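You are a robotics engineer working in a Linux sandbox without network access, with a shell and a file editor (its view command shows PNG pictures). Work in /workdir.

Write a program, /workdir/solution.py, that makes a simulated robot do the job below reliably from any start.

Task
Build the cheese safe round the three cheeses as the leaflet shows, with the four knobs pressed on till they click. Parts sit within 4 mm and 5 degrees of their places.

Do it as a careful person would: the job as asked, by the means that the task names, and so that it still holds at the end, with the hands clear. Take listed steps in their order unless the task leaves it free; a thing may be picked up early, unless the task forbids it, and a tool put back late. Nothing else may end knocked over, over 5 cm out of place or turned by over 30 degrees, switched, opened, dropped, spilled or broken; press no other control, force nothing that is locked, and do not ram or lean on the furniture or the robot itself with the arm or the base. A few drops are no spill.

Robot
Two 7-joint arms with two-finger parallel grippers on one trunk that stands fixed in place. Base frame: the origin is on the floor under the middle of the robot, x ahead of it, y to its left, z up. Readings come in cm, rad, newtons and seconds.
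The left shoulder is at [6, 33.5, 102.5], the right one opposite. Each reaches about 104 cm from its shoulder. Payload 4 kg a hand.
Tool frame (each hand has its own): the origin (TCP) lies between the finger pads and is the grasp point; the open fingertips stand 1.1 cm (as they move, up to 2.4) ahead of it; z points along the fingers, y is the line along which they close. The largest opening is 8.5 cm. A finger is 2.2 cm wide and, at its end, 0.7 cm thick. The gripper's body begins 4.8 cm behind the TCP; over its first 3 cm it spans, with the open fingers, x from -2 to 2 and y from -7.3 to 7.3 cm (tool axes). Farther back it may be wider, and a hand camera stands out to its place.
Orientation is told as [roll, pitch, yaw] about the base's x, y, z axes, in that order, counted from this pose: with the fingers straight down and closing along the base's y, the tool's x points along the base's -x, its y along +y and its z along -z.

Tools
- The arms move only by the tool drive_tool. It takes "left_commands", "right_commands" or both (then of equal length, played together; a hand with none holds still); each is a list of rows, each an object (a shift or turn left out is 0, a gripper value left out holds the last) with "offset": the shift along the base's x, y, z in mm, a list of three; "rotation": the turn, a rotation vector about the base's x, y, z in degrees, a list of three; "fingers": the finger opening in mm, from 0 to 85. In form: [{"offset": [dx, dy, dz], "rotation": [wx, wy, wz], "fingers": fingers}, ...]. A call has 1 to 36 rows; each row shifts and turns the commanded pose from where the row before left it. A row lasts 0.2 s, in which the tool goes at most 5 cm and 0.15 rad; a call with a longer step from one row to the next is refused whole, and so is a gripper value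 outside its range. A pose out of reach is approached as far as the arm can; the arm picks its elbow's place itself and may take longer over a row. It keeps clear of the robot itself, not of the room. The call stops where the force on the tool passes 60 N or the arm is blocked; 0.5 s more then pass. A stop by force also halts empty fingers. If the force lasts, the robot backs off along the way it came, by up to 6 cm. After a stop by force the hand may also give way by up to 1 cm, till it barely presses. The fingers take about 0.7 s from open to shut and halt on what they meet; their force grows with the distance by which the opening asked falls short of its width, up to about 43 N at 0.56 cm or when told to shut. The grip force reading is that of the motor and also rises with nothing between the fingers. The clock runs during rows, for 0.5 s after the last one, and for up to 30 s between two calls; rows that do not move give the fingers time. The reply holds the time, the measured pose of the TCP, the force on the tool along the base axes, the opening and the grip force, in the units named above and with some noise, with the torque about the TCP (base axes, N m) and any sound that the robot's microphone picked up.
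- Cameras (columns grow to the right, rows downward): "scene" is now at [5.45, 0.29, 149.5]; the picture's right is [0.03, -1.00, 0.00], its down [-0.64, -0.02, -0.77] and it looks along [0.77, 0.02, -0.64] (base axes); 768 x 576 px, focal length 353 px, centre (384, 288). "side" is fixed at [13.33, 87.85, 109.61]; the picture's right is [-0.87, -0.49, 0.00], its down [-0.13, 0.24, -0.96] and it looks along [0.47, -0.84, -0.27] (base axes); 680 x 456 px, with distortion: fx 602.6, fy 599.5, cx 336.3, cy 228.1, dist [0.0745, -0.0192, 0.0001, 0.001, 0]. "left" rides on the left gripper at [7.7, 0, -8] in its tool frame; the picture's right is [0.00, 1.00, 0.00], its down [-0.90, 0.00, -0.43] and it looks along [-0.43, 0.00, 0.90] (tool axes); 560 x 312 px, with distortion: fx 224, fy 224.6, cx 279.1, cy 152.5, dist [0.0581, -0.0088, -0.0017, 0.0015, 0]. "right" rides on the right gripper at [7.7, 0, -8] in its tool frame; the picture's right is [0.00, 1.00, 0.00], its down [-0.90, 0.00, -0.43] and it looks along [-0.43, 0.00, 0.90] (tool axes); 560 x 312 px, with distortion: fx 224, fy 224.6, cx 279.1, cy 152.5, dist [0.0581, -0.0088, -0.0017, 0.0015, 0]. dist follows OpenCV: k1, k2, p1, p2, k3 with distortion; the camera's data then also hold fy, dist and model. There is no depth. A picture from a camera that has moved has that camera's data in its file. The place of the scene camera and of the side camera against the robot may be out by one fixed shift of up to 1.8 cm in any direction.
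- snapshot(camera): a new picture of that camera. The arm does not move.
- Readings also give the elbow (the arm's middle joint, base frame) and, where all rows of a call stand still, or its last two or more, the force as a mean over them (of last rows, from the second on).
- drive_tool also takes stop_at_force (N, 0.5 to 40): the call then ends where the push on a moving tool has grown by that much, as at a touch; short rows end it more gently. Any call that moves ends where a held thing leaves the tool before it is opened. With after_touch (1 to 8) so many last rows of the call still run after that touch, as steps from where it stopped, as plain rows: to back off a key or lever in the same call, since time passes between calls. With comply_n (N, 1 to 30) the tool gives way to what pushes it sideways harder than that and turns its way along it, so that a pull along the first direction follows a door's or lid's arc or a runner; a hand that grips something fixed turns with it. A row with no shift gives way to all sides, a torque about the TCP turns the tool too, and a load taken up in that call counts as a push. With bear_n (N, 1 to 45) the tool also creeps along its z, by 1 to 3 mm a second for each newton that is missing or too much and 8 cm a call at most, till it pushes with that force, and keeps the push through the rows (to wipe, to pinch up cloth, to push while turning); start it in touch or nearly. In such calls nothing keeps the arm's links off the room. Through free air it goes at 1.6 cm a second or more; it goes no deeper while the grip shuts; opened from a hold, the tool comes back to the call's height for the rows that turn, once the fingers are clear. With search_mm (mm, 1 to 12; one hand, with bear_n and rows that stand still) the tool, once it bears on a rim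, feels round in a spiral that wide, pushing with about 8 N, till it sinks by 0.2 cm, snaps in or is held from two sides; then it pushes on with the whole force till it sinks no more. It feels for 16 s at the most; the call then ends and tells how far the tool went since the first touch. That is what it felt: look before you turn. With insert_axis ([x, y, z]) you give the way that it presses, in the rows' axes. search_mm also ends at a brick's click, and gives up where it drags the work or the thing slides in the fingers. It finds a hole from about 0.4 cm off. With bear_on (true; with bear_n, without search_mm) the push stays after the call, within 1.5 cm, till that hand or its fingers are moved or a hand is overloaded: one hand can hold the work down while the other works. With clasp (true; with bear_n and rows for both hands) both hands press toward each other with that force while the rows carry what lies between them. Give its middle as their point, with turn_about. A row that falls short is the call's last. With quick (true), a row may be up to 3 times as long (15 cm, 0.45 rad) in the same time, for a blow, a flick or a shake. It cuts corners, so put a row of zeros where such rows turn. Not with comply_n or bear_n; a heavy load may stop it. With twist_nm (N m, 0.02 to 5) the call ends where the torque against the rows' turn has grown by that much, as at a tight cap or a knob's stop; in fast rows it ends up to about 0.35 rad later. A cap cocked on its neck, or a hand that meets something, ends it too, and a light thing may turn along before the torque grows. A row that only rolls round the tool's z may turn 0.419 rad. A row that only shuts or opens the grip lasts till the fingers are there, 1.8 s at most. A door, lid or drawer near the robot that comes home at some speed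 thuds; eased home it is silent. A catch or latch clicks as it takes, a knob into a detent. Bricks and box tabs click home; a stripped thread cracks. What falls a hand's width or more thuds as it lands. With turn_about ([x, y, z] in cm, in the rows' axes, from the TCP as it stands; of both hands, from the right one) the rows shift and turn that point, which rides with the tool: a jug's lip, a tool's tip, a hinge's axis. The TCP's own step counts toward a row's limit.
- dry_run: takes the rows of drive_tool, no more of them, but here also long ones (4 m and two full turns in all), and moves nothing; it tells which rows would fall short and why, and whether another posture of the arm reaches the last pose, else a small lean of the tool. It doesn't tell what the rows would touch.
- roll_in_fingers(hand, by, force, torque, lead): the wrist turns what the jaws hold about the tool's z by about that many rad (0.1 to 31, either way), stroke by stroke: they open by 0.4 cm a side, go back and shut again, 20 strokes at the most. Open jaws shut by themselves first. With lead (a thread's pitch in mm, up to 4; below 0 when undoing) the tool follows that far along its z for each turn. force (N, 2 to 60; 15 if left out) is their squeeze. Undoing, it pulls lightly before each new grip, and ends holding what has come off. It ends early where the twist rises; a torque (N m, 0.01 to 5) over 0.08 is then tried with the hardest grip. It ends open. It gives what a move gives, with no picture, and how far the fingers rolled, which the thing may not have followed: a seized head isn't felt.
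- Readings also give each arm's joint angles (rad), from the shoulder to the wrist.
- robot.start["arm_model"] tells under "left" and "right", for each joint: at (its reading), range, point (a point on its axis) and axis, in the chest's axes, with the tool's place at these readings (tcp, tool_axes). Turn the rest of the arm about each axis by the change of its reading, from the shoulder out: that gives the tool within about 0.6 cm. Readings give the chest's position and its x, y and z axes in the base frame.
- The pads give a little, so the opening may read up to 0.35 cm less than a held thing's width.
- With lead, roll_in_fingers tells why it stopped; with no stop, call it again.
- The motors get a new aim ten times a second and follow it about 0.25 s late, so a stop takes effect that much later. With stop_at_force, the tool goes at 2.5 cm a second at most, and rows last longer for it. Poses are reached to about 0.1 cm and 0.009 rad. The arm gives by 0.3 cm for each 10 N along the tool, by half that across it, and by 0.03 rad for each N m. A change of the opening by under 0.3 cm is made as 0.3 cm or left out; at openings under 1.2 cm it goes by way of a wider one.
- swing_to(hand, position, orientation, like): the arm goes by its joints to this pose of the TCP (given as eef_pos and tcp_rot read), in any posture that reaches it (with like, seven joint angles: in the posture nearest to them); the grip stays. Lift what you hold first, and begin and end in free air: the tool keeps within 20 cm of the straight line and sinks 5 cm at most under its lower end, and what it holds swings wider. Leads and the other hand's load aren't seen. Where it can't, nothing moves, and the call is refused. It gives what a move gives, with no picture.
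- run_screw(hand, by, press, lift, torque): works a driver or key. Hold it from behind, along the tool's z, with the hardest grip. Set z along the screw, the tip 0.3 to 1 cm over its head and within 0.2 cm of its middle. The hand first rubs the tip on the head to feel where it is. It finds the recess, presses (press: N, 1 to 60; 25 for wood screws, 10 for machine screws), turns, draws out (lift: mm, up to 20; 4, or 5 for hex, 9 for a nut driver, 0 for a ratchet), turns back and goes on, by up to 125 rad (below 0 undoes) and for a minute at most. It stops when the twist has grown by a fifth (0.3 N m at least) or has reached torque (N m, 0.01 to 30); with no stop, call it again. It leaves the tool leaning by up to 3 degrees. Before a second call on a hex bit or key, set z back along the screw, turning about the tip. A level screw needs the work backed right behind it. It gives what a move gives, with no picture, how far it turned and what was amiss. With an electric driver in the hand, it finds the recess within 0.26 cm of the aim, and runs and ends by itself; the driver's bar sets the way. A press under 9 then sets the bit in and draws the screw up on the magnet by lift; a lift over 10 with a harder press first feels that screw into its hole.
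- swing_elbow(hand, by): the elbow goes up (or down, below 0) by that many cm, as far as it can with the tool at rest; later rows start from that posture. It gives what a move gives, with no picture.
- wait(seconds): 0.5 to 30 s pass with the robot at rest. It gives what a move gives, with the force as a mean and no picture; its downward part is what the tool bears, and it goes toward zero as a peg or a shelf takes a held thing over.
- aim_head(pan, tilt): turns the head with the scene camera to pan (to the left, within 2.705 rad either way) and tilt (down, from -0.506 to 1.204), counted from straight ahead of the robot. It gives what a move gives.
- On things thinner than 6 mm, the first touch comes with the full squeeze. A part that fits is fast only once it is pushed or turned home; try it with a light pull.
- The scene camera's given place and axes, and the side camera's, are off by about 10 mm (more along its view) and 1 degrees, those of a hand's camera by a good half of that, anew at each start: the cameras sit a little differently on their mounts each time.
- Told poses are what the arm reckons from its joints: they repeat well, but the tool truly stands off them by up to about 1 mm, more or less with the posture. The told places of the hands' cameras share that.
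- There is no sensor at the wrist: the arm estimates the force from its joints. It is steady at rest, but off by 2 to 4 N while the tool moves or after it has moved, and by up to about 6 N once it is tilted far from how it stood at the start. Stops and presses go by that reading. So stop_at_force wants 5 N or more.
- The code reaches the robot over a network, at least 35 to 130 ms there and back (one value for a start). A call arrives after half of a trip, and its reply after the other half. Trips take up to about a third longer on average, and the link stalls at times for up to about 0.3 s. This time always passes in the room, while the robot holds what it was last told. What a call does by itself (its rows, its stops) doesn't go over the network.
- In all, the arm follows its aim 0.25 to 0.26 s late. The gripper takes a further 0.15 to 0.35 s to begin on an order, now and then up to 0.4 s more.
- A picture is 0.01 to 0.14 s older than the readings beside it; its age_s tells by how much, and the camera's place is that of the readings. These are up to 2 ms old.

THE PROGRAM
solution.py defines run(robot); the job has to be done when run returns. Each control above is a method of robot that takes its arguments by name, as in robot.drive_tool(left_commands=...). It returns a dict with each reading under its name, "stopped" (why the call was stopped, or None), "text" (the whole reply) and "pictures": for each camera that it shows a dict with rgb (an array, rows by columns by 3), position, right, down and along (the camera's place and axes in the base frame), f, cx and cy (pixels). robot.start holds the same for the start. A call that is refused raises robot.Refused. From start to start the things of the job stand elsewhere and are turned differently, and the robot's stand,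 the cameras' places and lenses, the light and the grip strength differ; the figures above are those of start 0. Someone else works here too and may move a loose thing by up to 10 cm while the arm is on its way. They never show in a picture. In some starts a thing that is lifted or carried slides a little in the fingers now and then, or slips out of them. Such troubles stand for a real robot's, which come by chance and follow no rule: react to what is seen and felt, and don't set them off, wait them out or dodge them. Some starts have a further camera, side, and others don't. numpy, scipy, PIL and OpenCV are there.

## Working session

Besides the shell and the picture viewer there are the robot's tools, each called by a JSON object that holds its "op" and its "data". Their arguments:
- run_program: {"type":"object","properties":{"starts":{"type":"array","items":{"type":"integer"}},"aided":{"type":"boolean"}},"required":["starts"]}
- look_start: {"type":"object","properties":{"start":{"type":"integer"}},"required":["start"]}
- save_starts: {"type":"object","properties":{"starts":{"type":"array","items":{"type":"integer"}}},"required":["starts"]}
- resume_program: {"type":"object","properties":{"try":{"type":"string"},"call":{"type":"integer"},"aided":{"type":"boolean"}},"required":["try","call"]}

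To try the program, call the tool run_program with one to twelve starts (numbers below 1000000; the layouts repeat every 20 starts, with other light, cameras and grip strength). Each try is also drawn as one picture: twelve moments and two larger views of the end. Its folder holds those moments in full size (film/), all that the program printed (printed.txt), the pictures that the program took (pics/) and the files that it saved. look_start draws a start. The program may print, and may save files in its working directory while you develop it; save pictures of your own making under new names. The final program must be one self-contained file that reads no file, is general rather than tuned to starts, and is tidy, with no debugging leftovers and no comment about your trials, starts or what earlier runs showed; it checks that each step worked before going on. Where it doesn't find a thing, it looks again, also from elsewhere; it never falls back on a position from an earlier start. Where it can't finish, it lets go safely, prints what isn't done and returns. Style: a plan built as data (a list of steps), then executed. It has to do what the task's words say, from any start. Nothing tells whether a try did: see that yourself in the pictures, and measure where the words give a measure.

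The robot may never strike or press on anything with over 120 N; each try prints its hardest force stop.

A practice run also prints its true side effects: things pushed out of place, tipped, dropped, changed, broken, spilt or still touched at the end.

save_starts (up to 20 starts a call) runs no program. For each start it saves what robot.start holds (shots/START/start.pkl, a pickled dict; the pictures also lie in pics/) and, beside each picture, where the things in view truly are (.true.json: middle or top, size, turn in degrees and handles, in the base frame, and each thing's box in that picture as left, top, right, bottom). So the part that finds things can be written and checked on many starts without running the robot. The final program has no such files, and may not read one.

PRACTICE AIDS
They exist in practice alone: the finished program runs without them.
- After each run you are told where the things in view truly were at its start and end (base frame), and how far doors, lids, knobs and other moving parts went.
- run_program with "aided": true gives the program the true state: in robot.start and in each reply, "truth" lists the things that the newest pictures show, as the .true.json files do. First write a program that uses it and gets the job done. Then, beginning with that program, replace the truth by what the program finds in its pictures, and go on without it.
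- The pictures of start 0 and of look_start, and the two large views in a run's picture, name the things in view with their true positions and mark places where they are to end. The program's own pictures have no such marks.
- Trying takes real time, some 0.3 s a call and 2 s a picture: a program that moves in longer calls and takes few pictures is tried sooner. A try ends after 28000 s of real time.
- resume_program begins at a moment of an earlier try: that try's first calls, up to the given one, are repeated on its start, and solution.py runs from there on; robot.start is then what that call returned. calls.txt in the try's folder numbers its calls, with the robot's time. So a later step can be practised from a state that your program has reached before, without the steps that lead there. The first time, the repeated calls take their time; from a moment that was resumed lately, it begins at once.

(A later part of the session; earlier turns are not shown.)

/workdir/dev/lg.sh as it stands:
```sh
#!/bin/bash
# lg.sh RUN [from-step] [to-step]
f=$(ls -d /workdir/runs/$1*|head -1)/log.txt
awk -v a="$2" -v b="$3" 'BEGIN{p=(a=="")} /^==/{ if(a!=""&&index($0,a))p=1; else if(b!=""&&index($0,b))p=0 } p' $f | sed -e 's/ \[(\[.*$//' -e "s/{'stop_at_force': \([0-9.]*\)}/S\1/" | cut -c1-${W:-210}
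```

{"op": "run_program", "data": {"starts": [0,3,5,10], "aided": true}}

```text
start 0: the program ran to its end; ended at 500 s after 329 calls; force stops 0; side effects: none; picture: runs/024_start0/film.png
truly, at the start (base frame, cm): cheese safe floor middle [67.4, 3.0, 75.3], turned -104.0 degrees; grooved post middle [58.7, -20.6, 81.4], turned -92.0 degrees; grooved post middle [58.5, -25.8, 81.4], turned -2.0 degrees; grooved post middle [58.3, -31.0, 81.4], turned -92.0 degrees; grooved post middle [58.2, -36.2, 81.4], turned -2.0 degrees; gauze panel middle [64.5, -28.6, 79.3], turned -92.0 degrees; gauze panel middle [68.5, -28.7, 79.3], turned -92.0 degrees; gauze panel middle [72.5, -28.9, 79.3], turned -92.0 degrees; sliding gauze door middle [76.8, -29.0, 81.1], turned -92.0 degrees; small camembert middle [57.3, 48.2, 75.7], turned -12.0 degrees; blue cheese wedge middle [55.6, 40.5, 76.0], turned -12.0 degrees; waxed gouda block middle [54.2, 33.8, 75.7], turned -12.0 degrees; cheese safe roof middle [71.1, 37.8, 76.5], turned -102.0 degrees; brass knob middle [52.5, -20.4, 75.4], turned -92.0 degrees; brass knob middle [52.3, -25.6, 75.4], turned -92.0 degrees; brass knob middle [52.1, -30.8, 75.4], turned -92.0 degrees
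truly, at the end (base frame, cm): cheese safe floor middle [56.6, 5.9, 75.3], turned -104.0 degrees; grooved post middle [61.7, -2.9, 81.9], turned -104.0 degrees; grooved post middle [47.8, 0.7, 81.9], turned 166.0 degrees; grooved post middle [51.4, 14.6, 81.9], turned 76.0 degrees; grooved post middle [65.3, 11.1, 81.9], turned -14.0 degrees; gauze panel middle [64.5, -28.6, 79.3], turned -92.0 degrees; gauze panel middle [68.5, -28.7, 79.3], turned -92.0 degrees; gauze panel middle [72.5, -28.9, 79.3], turned -92.0 degrees; sliding gauze door middle [76.8, -29.0, 81.1], turned -92.0 degrees; small camembert middle [59.7, 7.9, 77.9], turned -26.0 degrees; blue cheese wedge middle [58.0, 2.0, 78.2], turned -14.0 degrees; waxed gouda block middle [54.2, 33.8, 75.7], turned -11.0 degrees; cheese safe roof middle [71.1, 37.8, 76.5], turned -102.0 degrees; brass knob middle [52.5, -20.4, 75.4], turned -92.0 degrees; brass knob middle [52.3, -25.6, 75.4], turned -92.0 degrees; brass knob middle [52.1, -30.8, 75.4], turned -92.0 degrees
Stopped: the fingers missed the gouda. Not done: put in the gouda block; put in the left panel; put in the back panel; put in the right panel; put in the roof; put in the door; put in the back left knob; click the back left knob home; put in the back right knob; click the back right knob home; put in the front left knob; click the front left knob home; put in the front right knob; click the front right knob home; take the hands clear

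start 3: the program ran to its end; ended at 430 s after 305 calls; force stops 0; side effects: none; picture: runs/024_start3/film.png
truly, at the start (base frame, cm): cheese safe floor middle [52.3, -6.6, 75.3], turned -86.0 degrees; grooved post middle [44.6, -28.3, 81.4], turned -79.0 degrees; grooved post middle [45.6, -33.4, 81.4], turned 11.0 degrees; grooved post middle [46.5, -38.6, 81.4], turned -79.0 degrees; grooved post middle [47.5, -43.7, 81.4], turned 11.0 degrees; gauze panel middle [52.0, -34.9, 79.3], turned -79.0 degrees; gauze panel middle [56.0, -34.1, 79.3], turned -79.0 degrees; gauze panel middle [59.9, -33.4, 79.3], turned -79.0 degrees; sliding gauze door middle [64.1, -32.6, 81.1], turned -79.0 degrees; small camembert middle [40.4, 35.5, 75.7], turned -7.0 degrees; blue cheese wedge middle [39.5, 27.7, 76.0], turned -7.0 degrees; waxed gouda block middle [38.7, 20.9, 75.7], turned -7.0 degrees; cheese safe roof middle [55.1, 26.4, 76.5], turned -97.0 degrees; brass knob middle [38.5, -29.5, 75.4], turned -79.0 degrees; brass knob middle [39.5, -34.6, 75.4], turned -79.0 degrees; brass knob middle [40.4, -39.7, 75.4], turned -79.0 degrees
truly, at the end (base frame, cm): cheese safe floor middle [52.3, -6.6, 75.3], turned -86.0 degrees; grooved post middle [60.0, -13.2, 81.9], turned -86.0 degrees; grooved post middle [58.9, 1.1, 81.9], turned 4.0 degrees; grooved post middle [45.6, -14.3, 81.9], turned -176.0 degrees; grooved post middle [44.5, 0.0, 81.9], turned 94.0 degrees; gauze panel middle [52.0, -34.9, 79.3], turned -79.0 degrees; gauze panel middle [56.0, -34.1, 79.3], turned -79.0 degrees; gauze panel middle [59.9, -33.4, 79.3], turned -79.0 degrees; sliding gauze door middle [64.1, -32.6, 81.1], turned -79.0 degrees; small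 camembert middle [54.2, -3.8, 77.9], turned -3.0 degrees; blue cheese wedge middle [54.9, -9.9, 78.2], turned 5.0 degrees; waxed gouda block middle [38.7, 21.0, 75.7], turned -7.0 degrees; cheese safe roof middle [55.1, 26.4, 76.5], turned -97.0 degrees; brass knob middle [38.5, -29.5, 75.4], turned -79.0 degrees; brass knob middle [39.5, -34.6, 75.4], turned -79.0 degrees; brass knob middle [40.4, -39.7, 75.4], turned -79.0 degrees
Stopped: the fingers missed the gouda. Not done: put in the gouda block; put in the left panel; put in the back panel; put in the right panel; put in the roof; put in the door; put in the back left knob; click the back left knob home; put in the back right knob; click the back right knob home; put in the front left knob; click the front left knob home; put in the front right knob; click the front right knob home; take the hands clear

start 5: the program ran to its end; ended at 702 s after 519 calls; force stops 0; side effects: pressed on wallx- with the arm or base; picture: runs/024_start5/film.png
truly, at the start (base frame, cm): cheese safe floor middle [48.5, -1.0, 75.3], turned -94.0 degrees; grooved post middle [39.1, -23.6, 81.4], turned -80.0 degrees; grooved post middle [40.0, -28.8, 81.4], turned 10.0 degrees; grooved post middle [40.9, -33.9, 81.4], turned -80.0 degrees; grooved post middle [41.8, -39.0, 81.4], turned 10.0 degrees; gauze panel middle [46.5, -30.3, 79.3], turned -80.0 degrees; gauze panel middle [50.4, -29.6, 79.3], turned -80.0 degrees; gauze panel middle [54.3, -28.9, 79.3], turned -80.0 degrees; sliding gauze door middle [58.6, -28.1, 81.1], turned -80.0 degrees; small camembert middle [35.4, 39.6, 75.7], turned -10.0 degrees; blue cheese wedge middle [34.0, 31.9, 76.0], turned -10.0 degrees; waxed gouda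 block middle [32.8, 25.1, 75.7], turned -10.0 degrees; cheese safe roof middle [49.5, 29.7, 76.5], turned -100.0 degrees; brass knob middle [33.0, -24.7, 75.4], turned -80.0 degrees; brass knob middle [33.9, -29.8, 75.4], turned -80.0 degrees; brass knob middle [34.8, -35.0, 75.4], turned -80.0 degrees
truly, at the end (base frame, cm): cheese safe floor middle [48.5, -1.0, 75.3], turned -94.0 degrees; grooved post middle [55.1, -8.7, 81.9], turned -94.0 degrees; grooved post middle [56.2, 5.7, 81.9], turned -4.0 degrees; grooved post middle [40.8, -7.7, 81.9], turned 174.0 degrees; grooved post middle [41.8, 6.7, 81.9], turned 86.0 degrees; gauze panel middle [47.9, -8.2, 81.5], turned -4.0 degrees; gauze panel middle [55.6, -1.5, 81.5], turned -94.0 degrees; gauze panel middle [48.9, 6.2, 81.5], turned -4.0 degrees; sliding gauze door middle [41.4, -0.4, 83.3], turned -94.0 degrees; small camembert middle [51.1, 1.4, 77.9], turned -14.0 degrees; blue cheese wedge middle [50.7, -4.6, 78.2], turned -4.0 degrees; waxed gouda block middle [45.1, -0.5, 77.9], turned 86.0 degrees; cheese safe roof middle [48.5, -1.0, 88.7], turned -94.0 degrees; brass knob middle [56.8, 6.2, 88.9], turned -84.0 degrees; brass knob middle [55.7, -9.4, 88.9], turned -84.0 degrees; brass knob middle [35.0, -34.9, 75.4], turned -80.0 degrees
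Stopped: the right arm fell 6.5 cm short (stopped in row 3 (right hand): the arm was blocked; the commanded pose is now the measured one). Not done: put in the front left knob; click the front left knob home; put in the front right knob; click the front right knob home; take the hands clear

start 10: the program ran to its end; ended at 411 s after 299 calls; force stops 0; side effects: none; picture: runs/024_start10/film.png
truly, at the start (base frame, cm): cheese safe floor middle [53.7, 5.8, 75.3], turned -88.0 degrees; grooved post middle [44.5, -18.0, 81.4], turned -95.0 degrees; grooved post middle [44.0, -23.1, 81.4], turned -5.0 degrees; grooved post middle [43.5, -28.3, 81.4], turned -95.0 degrees; grooved post middle [43.1, -33.5, 81.4], turned -5.0 degrees; gauze panel middle [49.8, -26.3, 79.3], turned -95.0 degrees; gauze panel middle [53.8, -26.6, 79.3], turned -95.0 degrees; gauze panel middle [57.8, -27.0, 79.3], turned -95.0 degrees; sliding gauze door middle [62.1, -27.4, 81.1], turned -95.0 degrees; small camembert middle [39.0, 45.3, 75.7], turned 0.0 degrees; blue cheese wedge middle [39.0, 37.5, 76.0], turned 0.0 degrees; waxed gouda block middle [39.0, 30.6, 75.7], turned 0.0 degrees; cheese safe roof middle [54.7, 38.0, 76.5], turned -90.0 degrees; brass knob middle [38.3, -17.4, 75.4], turned -95.0 degrees; brass knob middle [37.8, -22.6, 75.4], turned -95.0 degrees; brass knob middle [37.4, -27.8, 75.4], turned -95.0 degrees
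truly, at the end (base frame, cm): cheese safe floor middle [53.7, 5.7, 75.3], turned -88.0 degrees; grooved post middle [61.1, -1.3, 81.9], turned -88.0 degrees; grooved post middle [46.3, 12.7, 81.9], turned 92.0 degrees; grooved post middle [60.7, 13.2, 81.9], turned 2.0 degrees; grooved post middle [46.7, -1.7, 81.9], turned -178.0 degrees; gauze panel middle [49.8, -26.3, 79.3], turned -95.0 degrees; gauze panel middle [53.8, -26.6, 79.3], turned -95.0 degrees; gauze panel middle [57.8, -27.0, 79.3], turned -95.0 degrees; sliding gauze door middle [62.1, -27.4, 81.1], turned -95.0 degrees; small camembert middle [56.1, 8.7, 77.9], turned 1.0 degrees; blue cheese wedge middle [56.3, 2.6, 78.2], turned 2.0 degrees; waxed gouda block middle [39.0, 30.3, 75.7], turned -1.0 degrees; cheese safe roof middle [54.7, 38.0, 76.5], turned -90.0 degrees; brass knob middle [38.3, -17.4, 75.4], turned -95.0 degrees; brass knob middle [37.8, -22.6, 75.4], turned -95.0 degrees; brass knob middle [37.4, -27.8, 75.4], turned -95.0 degrees
Stopped: the fingers missed the gouda. Not done: put in the gouda block; put in the left panel; put in the back panel; put in the right panel; put in the roof; put in the door; put in the back left knob; click the back left knob home; put in the back right knob; click the back right knob home; put in the front left knob; click the front left knob home; put in the front right knob; click the front right knob home; take the hands clear
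```

```bash
cd /workdir; for r in runs/024*; do echo $r; grep -E "TROUBLE|Error|^calls" $r/log.txt | cut -c1-200; done
```

```text
runs/024_start0
  TROUBLE Trouble('the fingers missed the wedge')
  TROUBLE Trouble('the fingers missed the gouda')
  TROUBLE Trouble('the fingers missed the gouda')
calls 329 real 262
runs/024_start10
  TROUBLE Trouble('the fingers missed the gouda')
  TROUBLE Trouble('the fingers missed the gouda')
calls 299 real 230
runs/024_start3
  TROUBLE Trouble('the fingers missed the gouda')
  TROUBLE Trouble('the fingers missed the gouda')
calls 305 real 236
runs/024_start5
  TROUBLE Trouble('the left arm fell 0.7 cm short (stopped in row 1 (left hand): the held thing left the tool; the commanded pose is now the measured one)')
  TROUBLE Trouble('the right arm fell 9.6 cm short (stopped in row 2 (right hand): the arm was blocked (upper arm on something outside); the commanded pose is now the measured one)')
  TROUBLE Trouble('the right arm fell 6.5 cm short (stopped in row 3 (right hand): the arm was blocked; the commanded pose is now the measured one)')
calls 519 real 394
```

```bash
cd /workdir && for s in 0 3 5 10; do echo "#### $s"; dev/lg.sh 024_start$s "the camembert" "left panel" | grep -E "^==|TROUBLE|#[0-9]+ t[0-9]+ l [0-9]|inspect|held|recog" | cut -c1-150; done; dev/lg.sh 024_start5 "front left knob"
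```

```text
#### 0
== put in the camembert  (call 214, 177 s real)
  p38 recognise camembert ['(57.25 48.13 74.48 y-0.0 t0.0)0.64'] | 0.64 0.29 0.23 0.20 0.18
    #219 t348 l 71.3 [57.27, 48.25, 83.41] F [-1.2, -1.1, 0.7] w 7.13 0.1  
    #223 t352 l 50.60000000000001 [57.29, 48.13, 77.38] F [-0.8, -0.8, 2.0] w 5.11 3.7  
  p39 held [-0.07 -0.09 -0.11 | -0.1 0.0 0.0] 0.85 0.81 0.57 0.41
  p40 held [0.01 0.04 -0.01 | 0.2 -0.0 -0.0] 0.91 0.87 0.60 0.35
    #239 t370 l 61.3 [59.69, 7.97, 79.38] F [-1.6, 1.2, 1.1] w 6.12 0.0  
  p41 inspect [0.06 -0.02 -0.03 | 0.2 0.1 -0.0] 0.95
== put in the blue cheese wedge  (call 244, 196 s real)
  p42 recognise wedge ['(55.63 40.53 74.38 y-12.3 t0.0)0.77'] | 0.77 0.43 0.38 0.34 0.34
    #249 t384 l 70.19999999999999 [55.7, 40.38, 84.01] F [-2.2, -0.4, 0.5] w 7.0 0.1  
    #252 t390 l 50.5 [55.65, 40.56, 77.18] F [1.8, -2.2, 1.1] w 5.8 1.8 stopped in row 1 (left hand): the held thing left the tool; the commanded pose
    #254 t392 l 70.19999999999999 [55.65, 40.57, 77.22] F [1.8, -2.2, 1.2] w 7.04 0.0  
  TROUBLE Trouble('the fingers missed the wedge')
== put in the blue cheese wedge  (call 258, 205 s real)
  p44 recognise roof ['(71.08 37.81 74.40 y-11.9 t0.0)0.88'] | 0.88 0.68 0.67 0.66 0.41
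  p44 recognise gouda ['(54.19 33.79 74.39 y168.3 t0.0)0.95'] | 0.95 0.67 0.38 0.30 0.30
  p44 recognise wedge ['(55.60 40.51 74.37 y-12.2 t0.0)0.67'] | 0.67 0.31 0.28 0.25 0.24
  p45 recognise wedge ['(55.60 40.54 74.39 y-12.2 t0.0)0.78'] | 0.78 0.45 0.39 0.33 0.33
    #270 t420 l 70.19999999999999 [55.61, 40.57, 83.97] F [-0.1, 0.6, 0.3] w 7.04 0.1  
    #275 t427 l 50.5 [55.54, 40.49, 77.35] F [-0.1, -2.3, 0.7] w 5.17 4.0  
  p46 held [0.00 0.04 0.01 | 0.4 -0.2 0.3] 0.71 0.69 0.24 0.20
  p47 held [-0.01 -0.01 0.02 | 0.3 0.1 -0.1] 0.69 0.63 0.27 0.21
    #288 t442 l 60.199999999999996 [57.99, 2.0, 79.43] F [-1.3, -3.0, 2.0] w 6.05 0.2  
  p48 inspect [-0.01 0.03 0.06 | 0.5 -0.8 0.4] 0.84
== put in the gouda block  (call 293, 234 s real)
  p49 recognise gouda ['(54.19 33.73 74.40 y168.2 t0.0)0.85'] | 0.85 0.60 0.27 0.27 0.25
    #298 t455 l 46.0 [54.2, 33.74, 83.81] F [-0.1, -1.6, -1.2] w 4.64 0.0  
    #302 t460 l 25.999999999999996 [54.16, 33.74, 77.61] F [-0.9, -2.2, 0.7] w 2.92 0.0 stopped in row 1 (left hand): the held thing left the tool; th
    #304 t463 l 46.0 [54.16, 33.74, 77.62] F [-1.0, -2.3, 0.6] w 4.64 0.1  
  TROUBLE Trouble('the fingers missed the gouda')
== put in the gouda block  (call 308, 242 s real)
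  p51 recognise roof ['(71.09 37.79 74.42 y-12.0 t0.0)0.86'] | 0.86 0.66 0.65 0.65 0.41
  p51 recognise gouda ['(54.21 33.84 74.35 y168.5 t0.0)0.68'] | 0.68 0.48 0.33 0.28 0.24
  p52 recognise gouda ['(54.24 33.82 74.46 y168.6 t0.0)0.62'] | 0.62 0.44 0.32 0.32 0.25
    #320 t489 l 46.0 [54.29, 33.84, 83.71] F [-1.1, -0.4, 1.1] w 4.64 0.1  
    #323 t493 l 25.999999999999996 [54.17, 33.85, 77.69] F [-0.7, -0.3, 2.4] w 2.65 0.0  
    #325 t495 l 46.0 [54.17, 33.85, 77.69] F [-0.8, -0.3, 2.5] w 4.64 0.1  
  TROUBLE Trouble('the fingers missed the gouda')
#### 3
== put in the camembert  (call 213, 175 s real)
  p35 recognise camembert ['(40.28 35.70 74.25 y-0.0 t0.0)0.74'] | 0.74 0.35 0.28 0.27 0.16
    #218 t316 l 71.3 [40.1, 35.43, 83.43] F [0.3, 1.8, -1.4] w 7.12 0.1  
    #221 t320 l 50.60000000000001 [40.31, 35.67, 77.14] F [0.6, 0.2, 0.3] w 5.17 3.8  
  p36 held [-0.08 0.10 0.10 | -0.0 -0.0 -0.0] 0.85 0.80 0.37 0.30
  p37 held [-0.01 0.01 -0.01 | -0.1 -0.1 0.0] 0.85 0.80 0.53 0.32
    #234 t335 l 61.3 [54.28, -3.71, 79.23] F [0.2, 1.7, -0.3] w 6.12 0.0  
  p38 inspect [-0.20 -0.15 -0.07 | -0.1 -0.3 0.0] 0.97
== put in the blue cheese wedge  (call 239, 190 s real)
  p39 recognise wedge ['(39.35 27.85 74.47 y-6.5 t0.0)0.75'] | 0.75 0.41 0.40 0.39 0.36
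    #244 t350 l 70.19999999999999 [39.35, 27.85, 84.07] F [0.3, 1.3, 1.1] w 7.04 0.1  
    #248 t356 l 50.5 [39.38, 27.83, 77.33] F [0.6, 1.6, 1.3] w 5.17 4.1  
  p40 held [-0.03 -0.02 -0.06 | 0.0 -0.0 -0.1] 0.75 0.75 0.30 0.26
  p41 held [0.01 0.01 0.01 | 0.1 -0.1 -0.1] 0.78 0.53 0.33 0.20
    #263 t372 l 60.199999999999996 [54.83, -9.66, 79.42] F [-0.5, 0.3, 0.0] w 6.04 0.1  
  p42 inspect [-0.06 -0.03 0.12 | -0.1 0.1 0.2] 0.88
== put in the gouda block  (call 268, 211 s real)
  p43 recognise gouda ['(38.53 20.98 74.41 y173.6 t0.0)0.88'] | 0.88 0.62 0.29 0.29 0.25
    #273 t385 l 46.0 [38.52, 20.86, 83.72] F [0.4, 1.6, -0.6] w 4.64 0.0  
    #277 t391 l 25.999999999999996 [38.52, 21.03, 77.61] F [1.1, 0.8, 0.7] w 2.57 0.0 stopped in row 1 (left hand): the held thing left the tool; the 
    #279 t393 l 46.0 [38.52, 21.03, 77.61] F [1.1, 0.9, 0.6] w 4.67 0.1  
  TROUBLE Trouble('the fingers missed the gouda')
== put in the gouda block  (call 283, 219 s real)
  p45 recognise roof ['(54.96 26.49 74.40 y-6.6 t0.0)0.92'] | 0.92 0.73 0.71 0.71 0.42
  p45 recognise gouda ['(38.49 20.88 74.39 y173.9 t0.0)0.72'] | 0.72 0.51 0.35 0.25 0.24
  p46 recognise gouda ['(38.55 20.97 74.42 y172.7 t0.0)0.66'] | 0.66 0.47 0.33 0.33 0.27
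    #295 t417 l 46.0 [38.45, 20.87, 83.76] F [0.7, 0.0, -0.1] w 4.64 0.1  
    #299 t422 l 25.999999999999996 [38.54, 20.99, 77.55] F [-0.8, 2.0, -0.2] w 2.64 0.0  
    #301 t424 l 46.0 [38.55, 20.98, 77.55] F [-0.8, 2.0, -0.4] w 4.64 0.1  
  TROUBLE Trouble('the fingers missed the gouda')
#### 5
== put in the camembert  (call 204, 165 s real)
  p34 recognise camembert ['(35.37 39.52 74.42 y-0.0 t0.0)0.82'] | 0.82 0.27 0.24 0.19 0.18
    #209 t290 l 71.3 [35.42, 39.67, 83.4] F [0.1, 0.3, -1.1] w 7.12 0.0  
    #213 t295 l 50.60000000000001 [35.37, 39.61, 77.26] F [1.1, 0.3, -0.1] w 5.12 2.7  
  p35 held [0.01 0.08 -0.09 | -0.0 0.0 -0.0] 0.81 0.77 0.58 0.35
  p36 held [-0.03 0.02 -0.02 | 0.0 0.1 -0.0] 0.83 0.79 0.56 0.33
    #227 t310 l 61.3 [51.13, 1.39, 79.45] F [0.9, -0.2, 0.2] w 6.12 0.1  
  p37 inspect [0.10 -0.11 -0.15 | -0.1 0.1 0.0] 0.97
== put in the blue cheese wedge  (call 232, 181 s real)
  p38 recognise wedge ['(33.98 31.85 74.41 y-9.9 t0.0)0.81'] | 0.81 0.40 0.34 0.33 0.28
    #237 t322 l 70.19999999999999 [34.16, 31.91, 84.21] F [0.0, 0.9, 0.2] w 7.0 0.0  
    #241 t326 l 50.5 [34.04, 31.99, 77.41] F [-0.3, 1.4, -0.5] w 5.16 17.0  
    #243 t328 l  [34.01, 31.97, 77.74] F [-0.5, 1.0, -1.6] w 5.2 3.3 stopped in row 1 (left hand): the held thing left the tool; the commanded pose is
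  TROUBLE Trouble('the left arm fell 0.7 cm short (stopped in row 1 (left hand): the held thing left the tool; the commanded pose is now the measured 
== put in the blue cheese wedge  (call 244, 187 s real)
  p39 held [0.01 0.04 -0.07 | 0.6 -0.0 0.0] 0.77 0.72 0.30 0.33
  p40 held [0.02 -0.00 0.01 | 0.2 -0.1 0.0] 0.82 0.79 0.42 0.33
    #255 t341 l 60.199999999999996 [50.68, -4.52, 79.57] F [0.4, 0.2, 0.0] w 6.04 0.1  
  p41 inspect [0.07 -0.03 0.01 | 0.1 -0.3 0.0] 0.84
== put in the gouda block  (call 260, 197 s real)
  p42 recognise gouda ['(32.79 25.01 74.37 y170.2 t0.0)0.90'] | 0.90 0.64 0.32 0.32 0.27
    #265 t353 l 46.0 [32.82, 25.06, 83.75] F [1.1, 0.6, -0.6] w 4.64 0.1  
    #268 t357 l 25.999999999999996 [32.8, 24.98, 77.59] F [-0.2, 0.4, 0.6] w 2.72 3.1  
  p43 held [0.37 0.05 -0.17 | -0.0 -1.6 0.2] 0.92 0.49 0.32 0.35
  p44 held [-0.01 -0.00 -0.04 | -0.0 -0.1 0.2] 0.88 0.85 0.50 0.33
    #283 t373 l 36.0 [45.1, -0.52, 79.92] F [0.1, 0.0, -0.6] w 3.6 0.1  
  p45 inspect [-0.25 -0.03 -0.02 | 0.2 -1.0 0.2] 0.92
#### 10
== put in the camembert  (call 207, 170 s real)
  p35 recognise camembert ['(38.98 45.20 74.42 y-0.0 t0.0)0.82'] | 0.82 0.27 0.27 0.26 0.23
    #212 t303 l 71.3 [38.99, 45.38, 83.44] F [-0.4, 0.0, -0.6] w 7.1 0.1  
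    #215 t307 l 50.60000000000001 [38.96, 45.2, 77.29] F [-0.5, 0.3, 0.9] w 5.15 4.0  
  p36 held [-0.11 -0.08 -0.17 | 0.1 -0.0 -0.0] 0.91 0.88 0.52 0.40
  p37 held [0.04 -0.00 0.07 | 0.2 0.0 -0.0] 0.86 0.82 0.44 0.29
    #230 t323 l 61.3 [56.06, 8.67, 79.49] F [-0.8, 0.1, 1.2] w 6.11 0.0  
  p38 inspect [0.05 0.08 -0.11 | 0.1 0.1 -0.0] 0.93
== put in the blue cheese wedge  (call 235, 185 s real)
  p39 recognise wedge ['(38.96 37.40 74.38 y-0.7 t0.0)0.76'] | 0.76 0.39 0.37 0.36 0.36
    #240 t334 l 70.19999999999999 [39.02, 37.55, 84.0] F [-0.7, 0.2, 0.5] w 7.04 0.1  
    #243 t338 l 50.5 [38.97, 37.39, 77.24] F [-0.9, 0.1, 1.1] w 5.15 4.6  
  p40 held [-0.00 -0.06 -0.04 | 0.7 0.0 0.1] 0.76 0.59 0.32 0.24
  p41 held [0.02 -0.02 -0.03 | 0.4 0.0 -0.1] 0.76 0.73 0.25 0.23
    #258 t355 l 60.199999999999996 [56.25, 2.52, 79.45] F [0.0, 0.3, 1.3] w 6.05 0.1  
  p42 inspect [0.14 0.20 0.02 | 0.0 -0.5 0.6] 0.82
== put in the gouda block  (call 263, 204 s real)
  p43 recognise gouda ['(38.99 30.54 74.35 y179.4 t0.0)0.89'] | 0.89 0.63 0.30 0.30 0.26
    #268 t368 l 46.0 [38.9, 30.62, 83.74] F [-0.8, -0.1, 0.5] w 4.64 0.1  
    #272 t374 l 25.999999999999996 [38.95, 30.5, 77.54] F [-0.5, 0.2, 1.2] w 2.82 1.2 stopped in row 1 (left hand): the held thing left the tool; the 
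    #274 t376 l 46.0 [38.95, 30.5, 77.54] F [-0.5, 0.3, 1.1] w 4.54 0.0  
  TROUBLE Trouble('the fingers missed the gouda')
== put in the gouda block  (call 278, 213 s real)
  p45 recognise roof ['(54.69 37.98 74.42 y-0.5 t0.0)0.82'] | 0.82 0.65 0.65 0.64 0.47
  p45 recognise gouda ['(38.90 30.51 74.33 y178.8 t0.0)0.66'] | 0.66 0.47 0.31 0.31 0.26
  p46 recognise gouda ['(39.03 30.29 74.44 y178.5 t0.0)0.65'] | 0.65 0.46 0.37 0.37 0.32
    #290 t400 l 46.0 [38.9, 30.58, 83.76] F [-0.7, 0.0, 0.4] w 4.64 0.1  
    #293 t404 l 25.999999999999996 [39.04, 30.35, 77.6] F [-1.0, -1.2, 0.9] w 2.62 0.0  
    #295 t406 l 46.0 [39.04, 30.34, 77.6] F [-1.0, -1.2, 0.9] w 4.64 0.1  
  TROUBLE Trouble('the fingers missed the gouda')
== put in the front left knob  (call 510, 389 s real)
  choose (35.53 -40.03 74.34 y-0.0 t0.0) pick h90 lean 5 pitch 0 -> h86 cost 1.0
    #511 t692 r  [35.72, -39.77, 93.92] F [-0.1, -1.4, 0.3] w 0.0 34.1  {'the right upper arm leant on something, up to 52 N': '', 'hardest press of base, trunk or arm so far': '52 N'}
    #512 t694 r  [35.69, -38.97, 92.78] F [-1.3, -3.0, -0.7] w 0.0 34.1 stopped in row 2 (right hand): the arm was blocked (upper arm on something outside); the commanded pose is now the measured one {'the righ
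  TROUBLE Trouble('the right arm fell 9.6 cm short (stopped in row 2 (right hand): the arm was blocked (upper arm on something outside); the commanded pose is now the measured one)')
    #513 t694 l 85.0 [37.95, 42.05, 108.03] F [0.6, -0.1, 0.8] w 8.48 0.0  {'hardest press of base, trunk or arm so far': '109 N', 'stops so far': 1}
    #514 t695 r  [35.7, -38.97, 94.51] F [-1.2, -1.3, -0.7] w 0.0 34.3  {'hardest press of base, trunk or arm so far': '109 N', 'stops so far': 1}
    #515 t697 r 85.0 [35.7, -38.97, 94.52] F [-1.8, -1.5, -0.4] w 8.52 0.1  {'hardest press of base, trunk or arm so far': '109 N', 'stops so far': 1}
== put in the front left knob  (call 515, 392 s real)
  choose (35.53 -40.03 74.34 y-0.0 t0.0) pick h90 lean 5 pitch 0 -> h86 cost 1.0
    #516 t699 r  [35.84, -38.46, 89.53] F [-0.7, -1.5, -1.9] w 8.52 0.1 stopped in row 3 (right hand): the arm was blocked; the commanded pose is now the measured one {'the right upper arm leant on something, u
  TROUBLE Trouble('the right arm fell 6.5 cm short (stopped in row 3 (right hand): the arm was blocked; the commanded pose is now the measured one)')
    #517 t700 l 85.0 [37.94, 42.06, 108.01] F [-0.5, -1.0, -0.2] w 8.48 0.0  {'hardest press of base, trunk or arm so far': '109 N', 'stops so far': 2}
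    #518 t701 r  [35.76, -38.45, 94.48] F [-0.9, -0.6, -1.6] w 8.52 0.0  {'hardest press of base, trunk or arm so far': '109 N', 'stops so far': 2}
    #519 t702 r 85.0 [35.76, -38.46, 94.45] F [-0.7, -0.8, -1.7] w 8.52 0.0  {'hardest press of base, trunk or arm so far': '109 N', 'stops so far': 2}
calls 519 real 394
```

```bash
cd /workdir; wc -l dev/src/*.py dev/hooks.py; ls runs | tail -20
```

```text
   93 dev/src/a_geometry.py
  131 dev/src/b_shapes.py
  174 dev/src/c_parts.py
  269 dev/src/d_vision.py
  185 dev/src/e_arm.py
  495 dev/src/f_job.py
   82 dev/hooks.py
 1429 total
010_start5
010_start6
011_start10
011_start18
012_start31
013_start31
014_start31
015_start31
016_start31
017_start31
018_start31
019_start31
020_start31
021_start31
022_start31
023_start31
024_start0
024_start10
024_start3
024_start5
```

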